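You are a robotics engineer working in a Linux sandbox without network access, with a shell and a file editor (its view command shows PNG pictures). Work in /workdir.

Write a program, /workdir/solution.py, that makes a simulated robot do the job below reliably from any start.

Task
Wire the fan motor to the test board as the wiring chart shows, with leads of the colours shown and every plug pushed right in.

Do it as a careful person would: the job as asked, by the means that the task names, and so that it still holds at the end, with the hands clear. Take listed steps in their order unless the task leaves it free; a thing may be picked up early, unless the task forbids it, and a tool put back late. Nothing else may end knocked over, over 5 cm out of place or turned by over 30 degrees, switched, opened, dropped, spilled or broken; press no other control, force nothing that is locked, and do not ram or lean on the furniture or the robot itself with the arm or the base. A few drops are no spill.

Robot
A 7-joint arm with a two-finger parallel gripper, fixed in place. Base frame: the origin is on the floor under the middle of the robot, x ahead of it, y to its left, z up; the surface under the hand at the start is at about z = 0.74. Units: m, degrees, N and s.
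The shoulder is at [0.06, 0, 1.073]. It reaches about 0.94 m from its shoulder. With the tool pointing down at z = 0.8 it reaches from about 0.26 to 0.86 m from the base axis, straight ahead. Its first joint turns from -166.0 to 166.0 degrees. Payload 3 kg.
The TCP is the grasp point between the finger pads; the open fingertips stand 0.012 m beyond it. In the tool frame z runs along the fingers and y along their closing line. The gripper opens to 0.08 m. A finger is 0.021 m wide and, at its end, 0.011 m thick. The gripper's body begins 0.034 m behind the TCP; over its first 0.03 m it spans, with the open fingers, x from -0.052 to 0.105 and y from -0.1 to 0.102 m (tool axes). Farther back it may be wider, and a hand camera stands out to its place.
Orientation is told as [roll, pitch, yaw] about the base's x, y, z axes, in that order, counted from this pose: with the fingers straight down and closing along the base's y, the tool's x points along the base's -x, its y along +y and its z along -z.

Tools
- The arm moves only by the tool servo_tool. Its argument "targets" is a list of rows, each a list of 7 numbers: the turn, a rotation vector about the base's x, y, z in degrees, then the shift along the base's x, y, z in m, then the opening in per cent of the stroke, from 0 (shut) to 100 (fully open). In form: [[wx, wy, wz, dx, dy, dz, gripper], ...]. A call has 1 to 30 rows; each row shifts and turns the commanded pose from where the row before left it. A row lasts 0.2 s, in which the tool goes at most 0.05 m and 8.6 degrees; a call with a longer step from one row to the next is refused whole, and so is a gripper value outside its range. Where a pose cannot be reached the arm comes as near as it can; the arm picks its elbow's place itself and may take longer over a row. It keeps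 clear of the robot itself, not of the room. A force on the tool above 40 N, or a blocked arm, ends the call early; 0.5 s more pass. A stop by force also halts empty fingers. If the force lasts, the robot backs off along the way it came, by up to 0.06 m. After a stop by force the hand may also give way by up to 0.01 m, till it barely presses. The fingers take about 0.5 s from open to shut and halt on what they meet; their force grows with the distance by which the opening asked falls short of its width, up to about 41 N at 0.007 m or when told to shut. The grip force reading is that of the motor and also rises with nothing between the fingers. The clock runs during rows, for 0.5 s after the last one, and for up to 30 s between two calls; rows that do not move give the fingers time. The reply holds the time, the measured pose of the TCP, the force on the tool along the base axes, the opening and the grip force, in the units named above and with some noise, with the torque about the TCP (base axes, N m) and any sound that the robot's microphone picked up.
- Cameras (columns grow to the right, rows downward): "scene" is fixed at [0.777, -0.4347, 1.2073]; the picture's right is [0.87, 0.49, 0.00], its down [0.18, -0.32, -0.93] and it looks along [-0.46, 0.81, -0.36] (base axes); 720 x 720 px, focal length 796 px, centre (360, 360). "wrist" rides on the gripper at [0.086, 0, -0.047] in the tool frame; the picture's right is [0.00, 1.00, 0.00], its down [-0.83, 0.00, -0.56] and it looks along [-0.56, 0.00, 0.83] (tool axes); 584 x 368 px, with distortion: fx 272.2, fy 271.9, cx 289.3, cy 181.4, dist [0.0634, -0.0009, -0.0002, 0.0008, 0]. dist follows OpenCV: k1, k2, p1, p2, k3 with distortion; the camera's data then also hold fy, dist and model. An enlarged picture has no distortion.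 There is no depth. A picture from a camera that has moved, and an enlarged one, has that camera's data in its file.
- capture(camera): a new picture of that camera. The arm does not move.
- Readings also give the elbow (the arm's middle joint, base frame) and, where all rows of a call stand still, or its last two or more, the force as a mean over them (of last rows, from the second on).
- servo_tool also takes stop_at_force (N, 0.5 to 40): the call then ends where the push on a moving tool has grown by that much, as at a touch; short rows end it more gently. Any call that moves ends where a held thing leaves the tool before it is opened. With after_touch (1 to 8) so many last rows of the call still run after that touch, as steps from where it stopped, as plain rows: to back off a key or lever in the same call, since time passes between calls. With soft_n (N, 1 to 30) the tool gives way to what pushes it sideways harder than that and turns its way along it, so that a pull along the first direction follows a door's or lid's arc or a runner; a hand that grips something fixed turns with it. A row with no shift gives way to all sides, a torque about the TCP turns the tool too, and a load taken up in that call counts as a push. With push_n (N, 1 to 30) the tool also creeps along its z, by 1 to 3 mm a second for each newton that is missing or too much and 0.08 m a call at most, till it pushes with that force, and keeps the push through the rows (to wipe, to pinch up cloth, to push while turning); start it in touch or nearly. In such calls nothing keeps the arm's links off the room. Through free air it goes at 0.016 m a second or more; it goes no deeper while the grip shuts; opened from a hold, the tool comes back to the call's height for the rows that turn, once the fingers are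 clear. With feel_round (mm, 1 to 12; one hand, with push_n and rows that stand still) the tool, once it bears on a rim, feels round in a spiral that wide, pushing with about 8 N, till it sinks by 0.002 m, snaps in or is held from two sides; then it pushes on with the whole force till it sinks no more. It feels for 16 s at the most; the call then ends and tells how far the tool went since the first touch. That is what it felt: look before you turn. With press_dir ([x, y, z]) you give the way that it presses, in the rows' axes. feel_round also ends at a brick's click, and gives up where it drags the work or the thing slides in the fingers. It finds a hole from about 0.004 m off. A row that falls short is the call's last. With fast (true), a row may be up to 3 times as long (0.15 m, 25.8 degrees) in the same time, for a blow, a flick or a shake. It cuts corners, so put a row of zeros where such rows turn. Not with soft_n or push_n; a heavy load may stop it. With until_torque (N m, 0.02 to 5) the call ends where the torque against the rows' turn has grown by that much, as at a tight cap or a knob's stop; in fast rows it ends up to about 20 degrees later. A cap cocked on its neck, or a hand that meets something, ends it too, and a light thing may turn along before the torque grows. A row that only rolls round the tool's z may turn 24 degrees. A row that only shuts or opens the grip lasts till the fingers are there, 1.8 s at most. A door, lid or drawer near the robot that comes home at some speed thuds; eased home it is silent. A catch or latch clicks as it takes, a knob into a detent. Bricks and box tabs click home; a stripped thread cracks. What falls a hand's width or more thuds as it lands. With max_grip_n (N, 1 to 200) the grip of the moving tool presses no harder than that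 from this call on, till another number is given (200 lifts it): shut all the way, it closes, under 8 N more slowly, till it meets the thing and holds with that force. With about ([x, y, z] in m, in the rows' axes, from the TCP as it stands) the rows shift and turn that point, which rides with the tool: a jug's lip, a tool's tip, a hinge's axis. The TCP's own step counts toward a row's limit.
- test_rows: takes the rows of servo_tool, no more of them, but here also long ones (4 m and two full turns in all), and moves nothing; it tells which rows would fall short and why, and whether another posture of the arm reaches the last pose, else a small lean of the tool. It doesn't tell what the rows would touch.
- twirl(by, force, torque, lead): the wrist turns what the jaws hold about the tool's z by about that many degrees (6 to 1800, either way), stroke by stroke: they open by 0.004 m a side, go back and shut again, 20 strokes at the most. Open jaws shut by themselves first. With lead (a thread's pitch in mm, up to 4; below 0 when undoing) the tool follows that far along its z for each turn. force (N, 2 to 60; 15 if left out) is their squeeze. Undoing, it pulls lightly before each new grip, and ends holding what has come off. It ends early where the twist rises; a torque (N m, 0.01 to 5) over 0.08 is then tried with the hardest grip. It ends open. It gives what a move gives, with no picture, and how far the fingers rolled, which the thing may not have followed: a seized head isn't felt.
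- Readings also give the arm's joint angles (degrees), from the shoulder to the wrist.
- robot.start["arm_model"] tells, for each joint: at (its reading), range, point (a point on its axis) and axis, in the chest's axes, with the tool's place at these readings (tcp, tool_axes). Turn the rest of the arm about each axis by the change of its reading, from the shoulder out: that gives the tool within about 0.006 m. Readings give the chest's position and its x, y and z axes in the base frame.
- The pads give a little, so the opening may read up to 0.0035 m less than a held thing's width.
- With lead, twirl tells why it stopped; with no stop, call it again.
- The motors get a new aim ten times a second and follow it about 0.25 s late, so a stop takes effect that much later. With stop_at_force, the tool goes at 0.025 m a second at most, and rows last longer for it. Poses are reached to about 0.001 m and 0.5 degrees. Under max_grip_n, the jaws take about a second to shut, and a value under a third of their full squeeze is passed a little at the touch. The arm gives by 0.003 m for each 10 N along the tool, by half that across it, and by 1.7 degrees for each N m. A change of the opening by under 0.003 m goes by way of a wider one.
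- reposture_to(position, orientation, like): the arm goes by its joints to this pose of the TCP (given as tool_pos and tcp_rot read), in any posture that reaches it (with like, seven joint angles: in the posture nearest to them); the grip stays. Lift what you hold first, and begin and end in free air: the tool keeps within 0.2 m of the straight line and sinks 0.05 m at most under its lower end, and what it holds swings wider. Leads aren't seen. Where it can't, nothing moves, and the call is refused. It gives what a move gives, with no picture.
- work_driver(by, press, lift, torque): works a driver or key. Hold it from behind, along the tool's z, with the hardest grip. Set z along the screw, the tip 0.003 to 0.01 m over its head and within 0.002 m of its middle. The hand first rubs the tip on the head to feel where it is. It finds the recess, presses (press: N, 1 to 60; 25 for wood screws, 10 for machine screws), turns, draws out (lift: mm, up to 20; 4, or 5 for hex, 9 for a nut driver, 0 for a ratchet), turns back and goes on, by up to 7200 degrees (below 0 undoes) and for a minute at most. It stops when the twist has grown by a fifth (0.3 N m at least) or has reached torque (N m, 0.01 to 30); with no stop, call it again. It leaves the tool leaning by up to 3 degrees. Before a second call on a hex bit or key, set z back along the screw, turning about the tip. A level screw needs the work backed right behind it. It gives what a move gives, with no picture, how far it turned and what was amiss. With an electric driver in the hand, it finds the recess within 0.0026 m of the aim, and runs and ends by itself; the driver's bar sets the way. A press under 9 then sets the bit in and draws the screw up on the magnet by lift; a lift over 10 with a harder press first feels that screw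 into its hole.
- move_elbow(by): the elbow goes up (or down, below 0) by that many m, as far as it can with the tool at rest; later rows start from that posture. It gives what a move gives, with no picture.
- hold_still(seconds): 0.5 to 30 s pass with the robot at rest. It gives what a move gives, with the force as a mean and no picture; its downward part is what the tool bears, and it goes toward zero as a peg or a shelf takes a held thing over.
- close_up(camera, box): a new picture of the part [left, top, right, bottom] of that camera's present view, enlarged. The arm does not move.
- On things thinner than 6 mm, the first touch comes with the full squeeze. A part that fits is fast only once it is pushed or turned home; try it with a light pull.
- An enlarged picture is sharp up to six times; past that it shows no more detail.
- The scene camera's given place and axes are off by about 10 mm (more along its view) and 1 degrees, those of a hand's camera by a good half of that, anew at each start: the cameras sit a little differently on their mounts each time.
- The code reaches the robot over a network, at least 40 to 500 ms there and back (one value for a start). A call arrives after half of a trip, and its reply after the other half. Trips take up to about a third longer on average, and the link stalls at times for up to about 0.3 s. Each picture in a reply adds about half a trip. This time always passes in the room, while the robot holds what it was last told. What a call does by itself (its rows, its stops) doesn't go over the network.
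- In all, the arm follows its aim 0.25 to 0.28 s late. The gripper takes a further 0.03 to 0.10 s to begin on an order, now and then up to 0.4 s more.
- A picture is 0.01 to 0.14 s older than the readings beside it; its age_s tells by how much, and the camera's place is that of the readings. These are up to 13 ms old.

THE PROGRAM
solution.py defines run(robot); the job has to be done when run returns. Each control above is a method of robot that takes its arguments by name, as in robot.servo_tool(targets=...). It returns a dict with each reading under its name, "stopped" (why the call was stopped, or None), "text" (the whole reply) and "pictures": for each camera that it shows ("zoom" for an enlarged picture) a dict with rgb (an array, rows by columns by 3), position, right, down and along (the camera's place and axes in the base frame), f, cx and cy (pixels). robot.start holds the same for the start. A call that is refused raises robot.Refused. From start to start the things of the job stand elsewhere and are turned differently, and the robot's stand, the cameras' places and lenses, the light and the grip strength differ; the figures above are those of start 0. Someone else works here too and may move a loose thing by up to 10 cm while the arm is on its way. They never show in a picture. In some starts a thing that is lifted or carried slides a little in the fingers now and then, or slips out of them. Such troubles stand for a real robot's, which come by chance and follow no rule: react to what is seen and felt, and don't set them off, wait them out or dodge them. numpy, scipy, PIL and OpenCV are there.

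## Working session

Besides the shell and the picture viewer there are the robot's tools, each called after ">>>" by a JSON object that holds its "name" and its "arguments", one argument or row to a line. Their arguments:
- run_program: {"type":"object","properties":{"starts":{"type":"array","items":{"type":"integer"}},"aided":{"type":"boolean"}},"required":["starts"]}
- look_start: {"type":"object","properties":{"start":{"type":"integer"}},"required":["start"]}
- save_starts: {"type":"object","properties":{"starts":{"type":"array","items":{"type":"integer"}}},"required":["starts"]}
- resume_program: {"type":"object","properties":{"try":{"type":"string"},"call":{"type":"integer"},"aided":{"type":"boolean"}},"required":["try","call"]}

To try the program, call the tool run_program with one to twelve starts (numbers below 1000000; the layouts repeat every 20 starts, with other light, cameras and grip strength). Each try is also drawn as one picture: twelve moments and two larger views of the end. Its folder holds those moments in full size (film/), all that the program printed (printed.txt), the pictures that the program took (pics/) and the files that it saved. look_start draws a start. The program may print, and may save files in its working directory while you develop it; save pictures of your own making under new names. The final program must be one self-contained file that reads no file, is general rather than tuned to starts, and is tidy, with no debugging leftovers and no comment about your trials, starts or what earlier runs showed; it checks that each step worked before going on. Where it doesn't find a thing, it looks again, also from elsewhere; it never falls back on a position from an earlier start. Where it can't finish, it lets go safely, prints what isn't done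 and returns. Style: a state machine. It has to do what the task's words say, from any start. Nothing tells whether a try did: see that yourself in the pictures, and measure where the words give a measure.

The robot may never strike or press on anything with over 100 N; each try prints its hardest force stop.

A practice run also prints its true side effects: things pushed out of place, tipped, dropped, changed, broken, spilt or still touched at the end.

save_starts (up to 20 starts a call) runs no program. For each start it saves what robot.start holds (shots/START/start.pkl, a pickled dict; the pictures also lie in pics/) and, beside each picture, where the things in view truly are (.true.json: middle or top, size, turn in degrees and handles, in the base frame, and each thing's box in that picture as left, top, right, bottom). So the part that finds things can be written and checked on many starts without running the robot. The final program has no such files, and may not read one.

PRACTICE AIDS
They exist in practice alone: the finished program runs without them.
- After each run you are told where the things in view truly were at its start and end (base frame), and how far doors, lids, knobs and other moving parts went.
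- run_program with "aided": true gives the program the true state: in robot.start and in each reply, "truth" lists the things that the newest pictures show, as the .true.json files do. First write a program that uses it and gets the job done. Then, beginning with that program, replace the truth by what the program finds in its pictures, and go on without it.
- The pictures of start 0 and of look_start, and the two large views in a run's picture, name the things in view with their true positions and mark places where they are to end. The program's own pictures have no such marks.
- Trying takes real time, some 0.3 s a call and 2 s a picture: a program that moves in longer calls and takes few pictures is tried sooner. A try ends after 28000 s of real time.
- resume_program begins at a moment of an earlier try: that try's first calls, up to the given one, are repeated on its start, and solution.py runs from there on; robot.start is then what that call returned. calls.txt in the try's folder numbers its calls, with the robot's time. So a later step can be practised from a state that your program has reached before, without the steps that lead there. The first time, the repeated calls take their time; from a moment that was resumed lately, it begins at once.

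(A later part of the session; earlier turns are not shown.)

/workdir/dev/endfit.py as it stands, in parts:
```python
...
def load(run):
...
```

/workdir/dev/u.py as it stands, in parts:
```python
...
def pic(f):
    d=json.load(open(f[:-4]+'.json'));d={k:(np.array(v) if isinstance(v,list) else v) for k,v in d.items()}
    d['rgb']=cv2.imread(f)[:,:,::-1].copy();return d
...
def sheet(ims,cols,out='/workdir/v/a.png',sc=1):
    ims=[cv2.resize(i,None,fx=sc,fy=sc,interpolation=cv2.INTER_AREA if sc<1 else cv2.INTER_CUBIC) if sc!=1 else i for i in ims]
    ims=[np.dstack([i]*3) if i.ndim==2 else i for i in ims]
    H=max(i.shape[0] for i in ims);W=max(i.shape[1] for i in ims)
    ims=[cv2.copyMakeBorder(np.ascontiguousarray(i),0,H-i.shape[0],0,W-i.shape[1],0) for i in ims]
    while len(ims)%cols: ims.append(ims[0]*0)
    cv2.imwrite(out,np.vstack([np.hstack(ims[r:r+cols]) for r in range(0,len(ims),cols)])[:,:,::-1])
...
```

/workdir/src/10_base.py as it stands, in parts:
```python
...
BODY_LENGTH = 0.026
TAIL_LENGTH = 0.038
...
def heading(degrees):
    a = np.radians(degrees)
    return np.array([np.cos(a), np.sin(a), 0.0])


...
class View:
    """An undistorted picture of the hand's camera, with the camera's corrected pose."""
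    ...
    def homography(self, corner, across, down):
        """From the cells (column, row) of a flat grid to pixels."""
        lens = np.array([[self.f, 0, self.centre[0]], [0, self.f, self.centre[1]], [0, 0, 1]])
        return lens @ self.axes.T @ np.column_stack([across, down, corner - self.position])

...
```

```bash
cd /workdir; sed -n 60,330p src/10_base.py; sed -n 400,480p src/70_job.py
```

```text
    return np.degrees(np.arctan2(v[1], v[0]))


def ramp(values, low, high):
    return np.clip((values - low) / (high - low), 0.0, 1.0)


def wrap(degrees):
    return (degrees + 180.0) % 360.0 - 180.0


def attitude(yaw, pitch=0.0, roll=0.0):
    """Tool axes for a hand that faces along yaw; below zero, pitch leans the hand back."""
    return Rotation.from_euler("xyz", [roll, pitch, yaw], degrees=True).as_matrix() @ TOOL_DOWN


def moved(pose, shift):
    return pose[0] + shift, pose[1]


def turn_between(start, end):
    return Rotation.from_matrix(end[1] @ start[1].T).as_rotvec(degrees=True)


def between(start, end, share):
    turn = Rotation.from_rotvec(share * turn_between(start, end), degrees=True)
    return start[0] + share * (end[0] - start[0]), turn.as_matrix() @ start[1]


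class Frame:
    """Axes on the bench: x into the face of the board, y to the left, z up from the bench top."""

    def __init__(self, origin=(0.0, 0.0, BENCH_Z), yaw=0.0):
        self.origin = np.array(origin, float)
        self.axes = Rotation.from_euler("z", yaw, degrees=True).as_matrix()

    def pose(self, position, axes):
        return self.axes.T @ (np.asarray(position) - self.origin), self.axes.T @ axes


class Arm:
    """Moves the hand to poses in a frame, and keeps the last readings."""

    def __init__(self, robot):
        self.robot = robot
        self.frame = Frame()
        self.reply = robot.start
        self.gap = STROKE
        self.snapped = False
        self.aim = self.pose

    def use_frame(self, frame):
        old = self.frame
        self.aim = frame.pose(old.origin + old.axes @ self.aim[0], old.axes @ self.aim[1])
        self.frame = frame

    @property
    def pose(self):
        roll, pitch, yaw = self.reply["tcp_rot"]
        return self.frame.pose(self.reply["tool_pos"], attitude(yaw, pitch, roll))

    @property
    def force(self):
        return self.frame.axes.T @ self.reply.get("mean force", self.reply["force"])

    @property
    def opening(self):
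        return self.reply["opening"]

    def note(self, reply):
        """Keep a reply, and the sound of a plug going home."""
        self.reply = reply
        self.snapped |= "snap" in str(reply.get("heard"))

    def row(self, start, end):
        turn, shift = turn_between(start, end), end[0] - start[0]
        percent = np.clip(100.0 * self.gap / STROKE, 0.0, 100.0)
        return np.r_[self.frame.axes @ turn, self.frame.axes @ shift, percent].tolist()

    def move(self, *poses, gap=None, step=0.045, rest=0, **options):
        """Go through the poses in straight lines. False if the hand was stopped or fell short."""
        if gap is not None:
            self.gap, options = gap, {"max_grip_n": FULL_GRIP, **options}
        way = [self.aim]
        for start, end in zip([self.aim, *poses], poses):
            count = int(max(np.linalg.norm(end[0] - start[0]) / step, np.linalg.norm(turn_between(start, end)) / 8.4))
            way += [between(start, end, share) for share in np.linspace(0, 1, count + 2)[1:]]
        way += way[-1:] * (rest if poses else max(rest, 1))
        for first in range(0, len(way) - 1, 30):
            part = way[first:first + 31]
            self.note(self.robot.servo_tool(targets=list(map(self.row, part, part[1:])), **options))
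            self.aim = part[-1]
            if self.reply["stopped"]:
                self.aim = self.aim_after_stop(part[0], part[-1])
                return False
            if self.distance_to(self.aim) > 0.007 or np.abs(turn_between(self.pose, self.aim)).max() > 3:
                self.aim = self.pose
                return False
        return True

    def glide(self, pose):
        """Speed up and slow down over the time of one swing of a hanging lead, so that it is not set swinging."""
        count = int(np.linalg.norm(pose[0] - self.aim[0]) / 0.03) + 1
        shares = np.convolve(np.ones(count), [0.5, 1, 1, 1, 1, 1, 1, 0.5]).cumsum()
        return self.move(*[between(self.aim, pose, share) for share in shares / shares[-1]])

    def creep(self, pose, force, step=0.005, most=15.0):
        """Go slowly to a pose, past touches that give way. False if something holds the hand back."""
        left = []
        while not self.move(pose, step=step, stop_at_force=force) and self.reply["stopped"]:
            left.append(self.distance_to(pose))
            if len(left) > 5 or (len(left) > 1 and left[-2] - left[-1] < 0.002) or np.linalg.norm(self.force) > most:
                return False
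        return True

    def squeeze(self, force=FULL_GRIP):
        self.move(gap=0.0, rest=2, max_grip_n=force)

    def give_way(self):
        """Go a little way with whatever pulls or pushes the hand sideways."""
        push = self.force.clip(-10, 10) * (1, 1, 0)
        self.move(self.pose, rest=1)
        if np.linalg.norm(push) > 3.0:
            self.creep(moved(self.aim, 0.003 * push), 6.0)

    def unwind(self, height):
        """While the upper arm is wound far round, draw the hand in at this height and set the elbow upright."""
        for reach in (0.43, 0.52):
            if abs(self.reply["joint angles"][2]) <= 48:
                return
            way = float(bearing(self.reply["tool_pos"]))
            near, _ = self.frame.pose(reach * heading(way) + (BENCH_Z + height) * UP, TOOL_DOWN)
            self.move((near, attitude(0, -12)), rest=1)
            position, turn = [list(map(float, self.reply[name])) for name in ("tool_pos", "tcp_rot")]
            upright = [way, -30.0, 0.0, 130.0, 0.0, 80.0, way - turn[2]]
            with contextlib.suppress(self.robot.Refused):
                self.robot.reposture_to(position=position, orientation=turn, like=upright)
            self.move(rest=15)

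    def distance_to(self, pose):
        return np.linalg.norm(self.pose[0] - pose[0])

    def allowing_lag(self, pose):
        """The aim that brings the hand to this position if it lags as it does now."""
        return moved(self.aim, pose[0] - self.pose[0])

    def feel_round(self, direction):
        """Press along a direction and feel round for a hole."""
        self.note(self.robot.servo_tool(targets=[[0.0] * 7] * 3, push_n=12, feel_round=7,
                                        press_dir=(self.frame.axes @ direction).tolist()))
        self.aim = self.pose

    def aim_after_stop(self, start, end):
        position, axes = self.pose
        if "row's line" in self.reply["stopped"] and np.allclose(start[1], end[1], atol=1e-3):
            along = unit(end[0] - start[0] + 1e-12)
            return start[0] + along * ((position - start[0]) @ along), end[1]
        return position, axes


class View:
    """An undistorted picture of the hand's camera, with the camera's corrected pose."""

    def __init__(self, picture, frame, mount, hand=None, gap=STROKE):
        self.rgb = picture["rgb"]
        self.hand, self.gap = hand, gap
        self.f = picture["f"]
        self.centre = np.array([picture["cx"], picture["cy"]]) - 0.5
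        left, _, right = np.linalg.svd(np.array([picture["right"], picture["down"], picture["along"]]).T)
        self.given = frame.pose(picture["position"], left @ right)
        self.set_mount(mount)

    def set_mount(self, mount):
        position, axes = self.given
        self.position = position + axes @ mount[:3]
        self.axes = axes @ Rotation.from_rotvec(mount[3:6]).as_matrix()

    def depth(self, points):
        return (points - self.position) @ self.axes[:, 2]

    def project(self, points):
        q = (points - self.position) @ self.axes
        return self.centre + self.f * q[..., :2] / np.maximum(q[..., 2:], 1e-4)

    def rays(self, pixels):
        xy = (np.asarray(pixels, float) - self.centre) / self.f
        return np.concatenate([xy, np.ones_like(xy[..., :1])], -1) @ self.axes.T

    def on_level(self, pixels, height):
        rays = self.rays(pixels)
        return self.position + rays * (height - self.position[2]) / np.minimum(rays[..., 2:], -1e-3)

    def ground(self):
        """Where each pixel's ray meets the bench."""
        return self.on_level(np.mgrid[:self.rgb.shape[1], :self.rgb.shape[0]].T, 0.0)

    def homography(self, corner, across, down):
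        """From the cells (column, row) of a flat grid to pixels."""
        lens = np.array([[self.f, 0, self.centre[0]], [0, self.f, self.centre[1]], [0, 0, 1]])
        return lens @ self.axes.T @ np.column_stack([across, down, corner - self.position])

    def clear(self):
        """One where the fingers do not hide the room."""
        mask = np.ones(self.rgb.shape[:2], np.float32)
        for side in (1, -1):
            corners = np.array([[x, side * (self.gap / 2 + y), z] for x in (-0.011, 0.011)
                                for y, z in ((-0.002, 0.013), (0.013, 0.013), (0.0, -0.034), (0.033, -0.034))])
            pixels = self.project(self.hand[0] + corners @ self.hand[1].T)
            cv2.fillConvexPoly(mask, cv2.convexHull(pixels.astype(np.int32)), 0)
        return mask

    def against_bench(self):
        """The picture divided by the colour of the bench round each pixel, and that colour's brightness."""
        rgb = cv2.GaussianBlur(self.rgb.astype(np.float32), (0, 0), 0.6) + 4
        shade = rgb / rgb.mean(2, keepdims=True)
        usual = shade[self.ground()[..., 0] < 0][::7]
        for _ in range(3):
            tint = np.median(usual, axis=0)
            off = np.abs(usual - tint).max(1)
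            usual = usual[off <= np.percentile(off, 70)]
        plain = (np.abs(shade - tint).max(2) < 0.07) * self.clear + 1e-4
        sums = cv2.resize(np.dstack([rgb * plain[..., None], plain]), None, None, 0.25, 0.25, cv2.INTER_AREA)
        sums = cv2.resize(cv2.GaussianBlur(sums, (0, 0), 0.005 * self.f / self.position[2]), plain.shape[::-1])
        return rgb * sums[..., 3:] / sums[..., :3], sums[..., 1] / sums[..., 3]

    def shine(self):
        """How much each pixel looks like part of a thin bright streak, as on a plug's pin."""
        white = self.against_bench[0].min(2)
        streaks = cv2.morphologyEx(white, cv2.MORPH_TOPHAT, np.ones((7, 7)))
        return ramp(np.minimum(streaks, white - 0.95), 0.06, 0.25).astype(np.float32) * self.clear

    def dazzle(self):
        """One where glare burns the picture out, and with it the colour of the leads."""
        return ramp(cv2.GaussianBlur(ramp(self.rgb.min(2).astype(np.float32), 225, 250), (0, 0), 9), 0.2, 0.45)

    def paint(self):
        """For each pixel: how red, yellow and black it is against the bench, and how much it counts."""
        (r, g, b), light = np.moveaxis(self.against_bench[0], 2, 0), self.against_bench[1]
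        glare = 1 + ramp(g * light, 130, 250)
        red = ramp(glare * (r - g - np.maximum(g - b, 0)) / r, 0.19, 0.45)
        yellow = ramp(glare * (g - b - 0.7 * np.abs(r - g)) / g, 0.16, 0.38)
        hue = np.minimum(*[cv2.GaussianBlur(np.log(c / g), (0, 0), 0.9) for c in (r, b)])
        black = ramp(hue - 0.04 * np.clip(np.log(np.maximum(r, g)), -1.0, 0.3), 0.016, 0.04)
        black *= 1 - np.maximum.reduce([ramp(r / g, 1.15, 1.3), yellow, self.shine])
        tinged = ramp(r / g, 1.06, 1.12) * ramp(-g, -0.8, -0.65) * (1 - np.maximum(red, yellow))
        black = np.maximum(black, 0.7 * tinged)
        counts = np.maximum.reduce([(1 - self.shine) * (1 - 0.88 * self.dazzle()), red, yellow, black])
        return np.dstack([red, yellow, black, counts]).astype(np.float32) * self.clear[..., None]

    def sample(self, layer, points):
        pixels = self.project(points.reshape(-1, 3)).astype(np.float32)
        values = cv2.remap(layer, np.resize(pixels, (len(pixels) // 256 + 1, 256, 2)), None, cv2.INTER_LINEAR)
        return values.reshape(-1, *layer.shape[2:])[:len(pixels)].reshape(points.shape[:-1] + layer.shape[2:])

    def paint_at(self, points):
        return self.sample(self.paint, points)

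    def without(self, plugs):
        """The same view, in which the pixels of these plugs do not count."""
        view = copy.copy(self)
        view.paint = self.paint.copy()
        for plug in plugs:
            if self.depth(plug.middle) > 0.03:
                corners = self.project(plug.hull()).astype(np.float32)
                cv2.fillConvexPoly(view.paint, np.round(cv2.convexHull(corners)).astype(np.int32), 0)
        return view

            raise Trouble("the plug slipped from the fingers")

    def holding(self):
        return 0.009 < self.arm.opening < 0.0128

    def best_grip(self, plug):
        """The cheapest grip on a plug's lead; one that was tried before costs more, even if that shifted the plug."""
        relief, views, best = self.relief(plug), self.cable_views(), Grip(np.inf, *[None] * 4)
        tried = [at for old, at in self.tried if old.colour == plug.colour and old.apart_from(plug) < 0.03]
        for hold in itertools.islice(holds(plug, views), None if plug in self.loose else 2):
            tries = sum(np.linalg.norm(plug.middle + at - hold.point) < 0.008 for at in tried)
            hold = hold._replace(cost=hold.cost + 1.6 * tries)
            if hold.cost < best.cost:
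                best = plan_grip(hold, relief, cable_points(views, hold.point, 0.056), best)
        return best

    def cable_views(self):
        return [view.without([*self.loose, *self.seated.values()]) for view in self.views]

    def relief(self, besides):
        return Relief(self.sockets, self.standing, set(self.seated.values()) - {besides}, set(self.loose) - {besides})

    def unclaimed(self):
        return [plug for plug in self.loose if plug not in self.free_ends.values()]

    def wire_at(self, socket):
        return next(wire for wire in self.wires if socket in wire.ends)

    def partner(self, socket):
        return sum(self.wire_at(socket).ends) - socket

    def inward(self):
        return heading(self.sockets[self.socket][1])

    def pose_for_nose(self, depth, raised=0.0):
        """The hand's pose that sets the held plug square to its socket, with its nose this far in."""
        place, yaw = self.sockets[self.socket]
        axes = attitude(yaw, -np.degrees(np.arctan2(self.held.axis[2], -self.held.axis[0])))
        return place + depth * self.inward() + raised * UP - axes @ self.held.nose, axes

    def depth(self):
        position, axes = self.arm.pose
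        return (position + axes @ self.held.nose - self.sockets[self.socket][0]) @ self.inward()


def run(robot):
    Job(robot).run()
```

```bash
cd /workdir; python3 - <<'E'
import glob,re
for f in sorted(glob.glob('runs/*/log.txt')):
    st=None
    for l in open(f,errors='ignore'):
        if l.startswith('=='): st=l.split()[2]
        m=re.search(r'passed its limit at (\d+)',l)
        if m and (l.startswith('!! HARD')): print(f[5:-8],st,m.group(1))
E
cd dev; python3 - <<'E'
from endfit import *
ims=[]
for run,ns in (('/workdir/runs/041_start5013',(1,2,3,4,5,6)),('/workdir/runs/041_start6026',(7,8,9,10,11,12))):
    fs,fr,mount,socks=load(run)
    B=[View(pic(f),fr,mount) for f in fs[-7:]]
    row=[]
    for n in ns:
        s=socks[n-1]
        v=min(B,key=lambda v:np.hypot(v.position[1]-s[1],0.9*v.position[0]))
        cell=0.000125;W,H=200,440
        corner=s+np.array([0.008,W/2*cell,0])
        im=cv2.warpPerspective(v.rgb,v.homography(corner,heading(-90)*cell,-heading(0)*cell),(W,H),flags=cv2.INTER_CUBIC|cv2.WARP_INVERSE_MAP)
        im=(255*(im/255.)**0.7).astype(np.uint8)
        for d in (0,BODY_LENGTH,TAIL_LENGTH):
            r=int((0.008+d)/cell);cv2.line(im,(0,r),(35,r),(0,255,255),1);cv2.line(im,(165,r),(199,r),(0,255,255),1)
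        cv2.putText(im,run[-4:]+':%d'%n,(4,430),0,.55,(255,255,255),2)
        row.append(im)
    ims.append(np.hstack(row))
sheet(ims,1,'/workdir/v/e.png')
E
```

```text
016_start127 survey 42
018_start155 reach 40
018_start155 reach 40
019_start146 take 154
020_start166 press_again 40
021_start174 reach 40
022_start179 reach 40
030_start1015 reach 40
030_start1015 survey 56
038_start3006 reach 40
```

View /workdir/v/e.png

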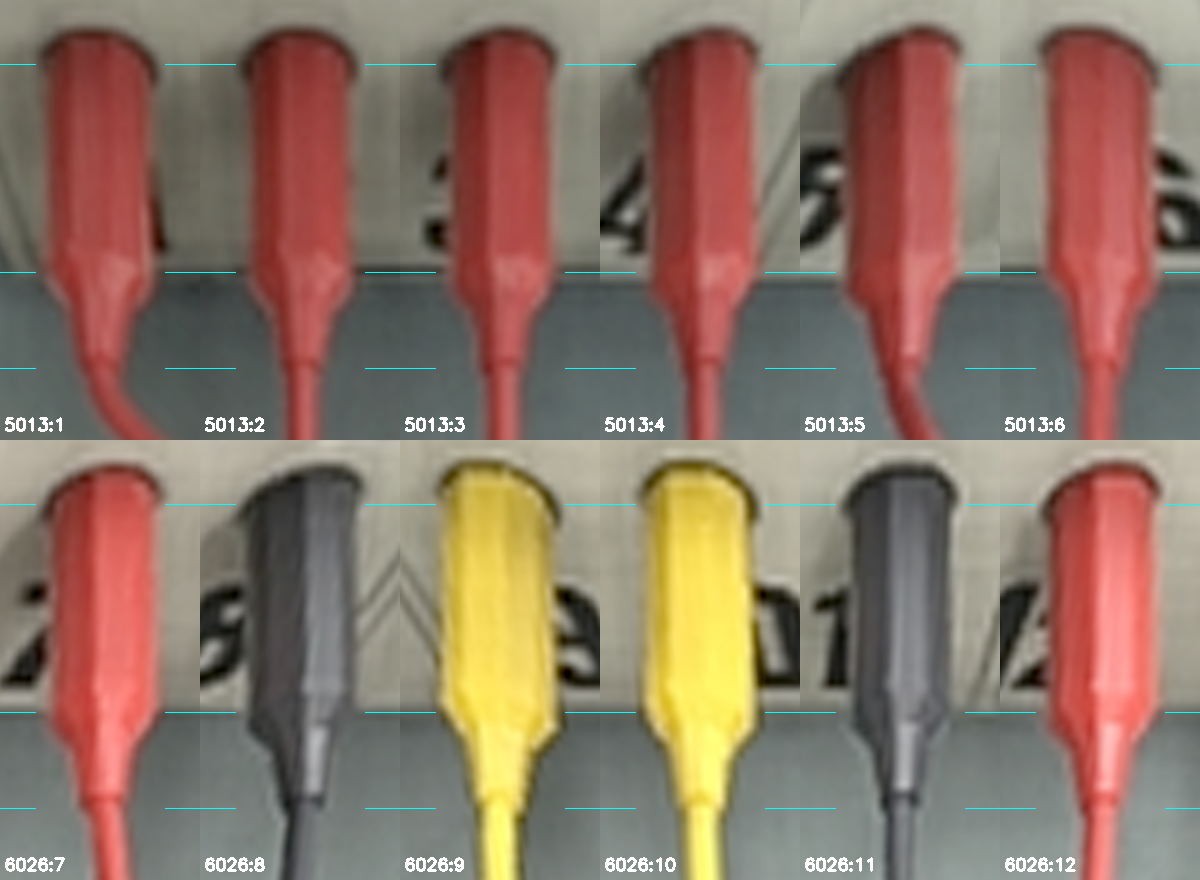

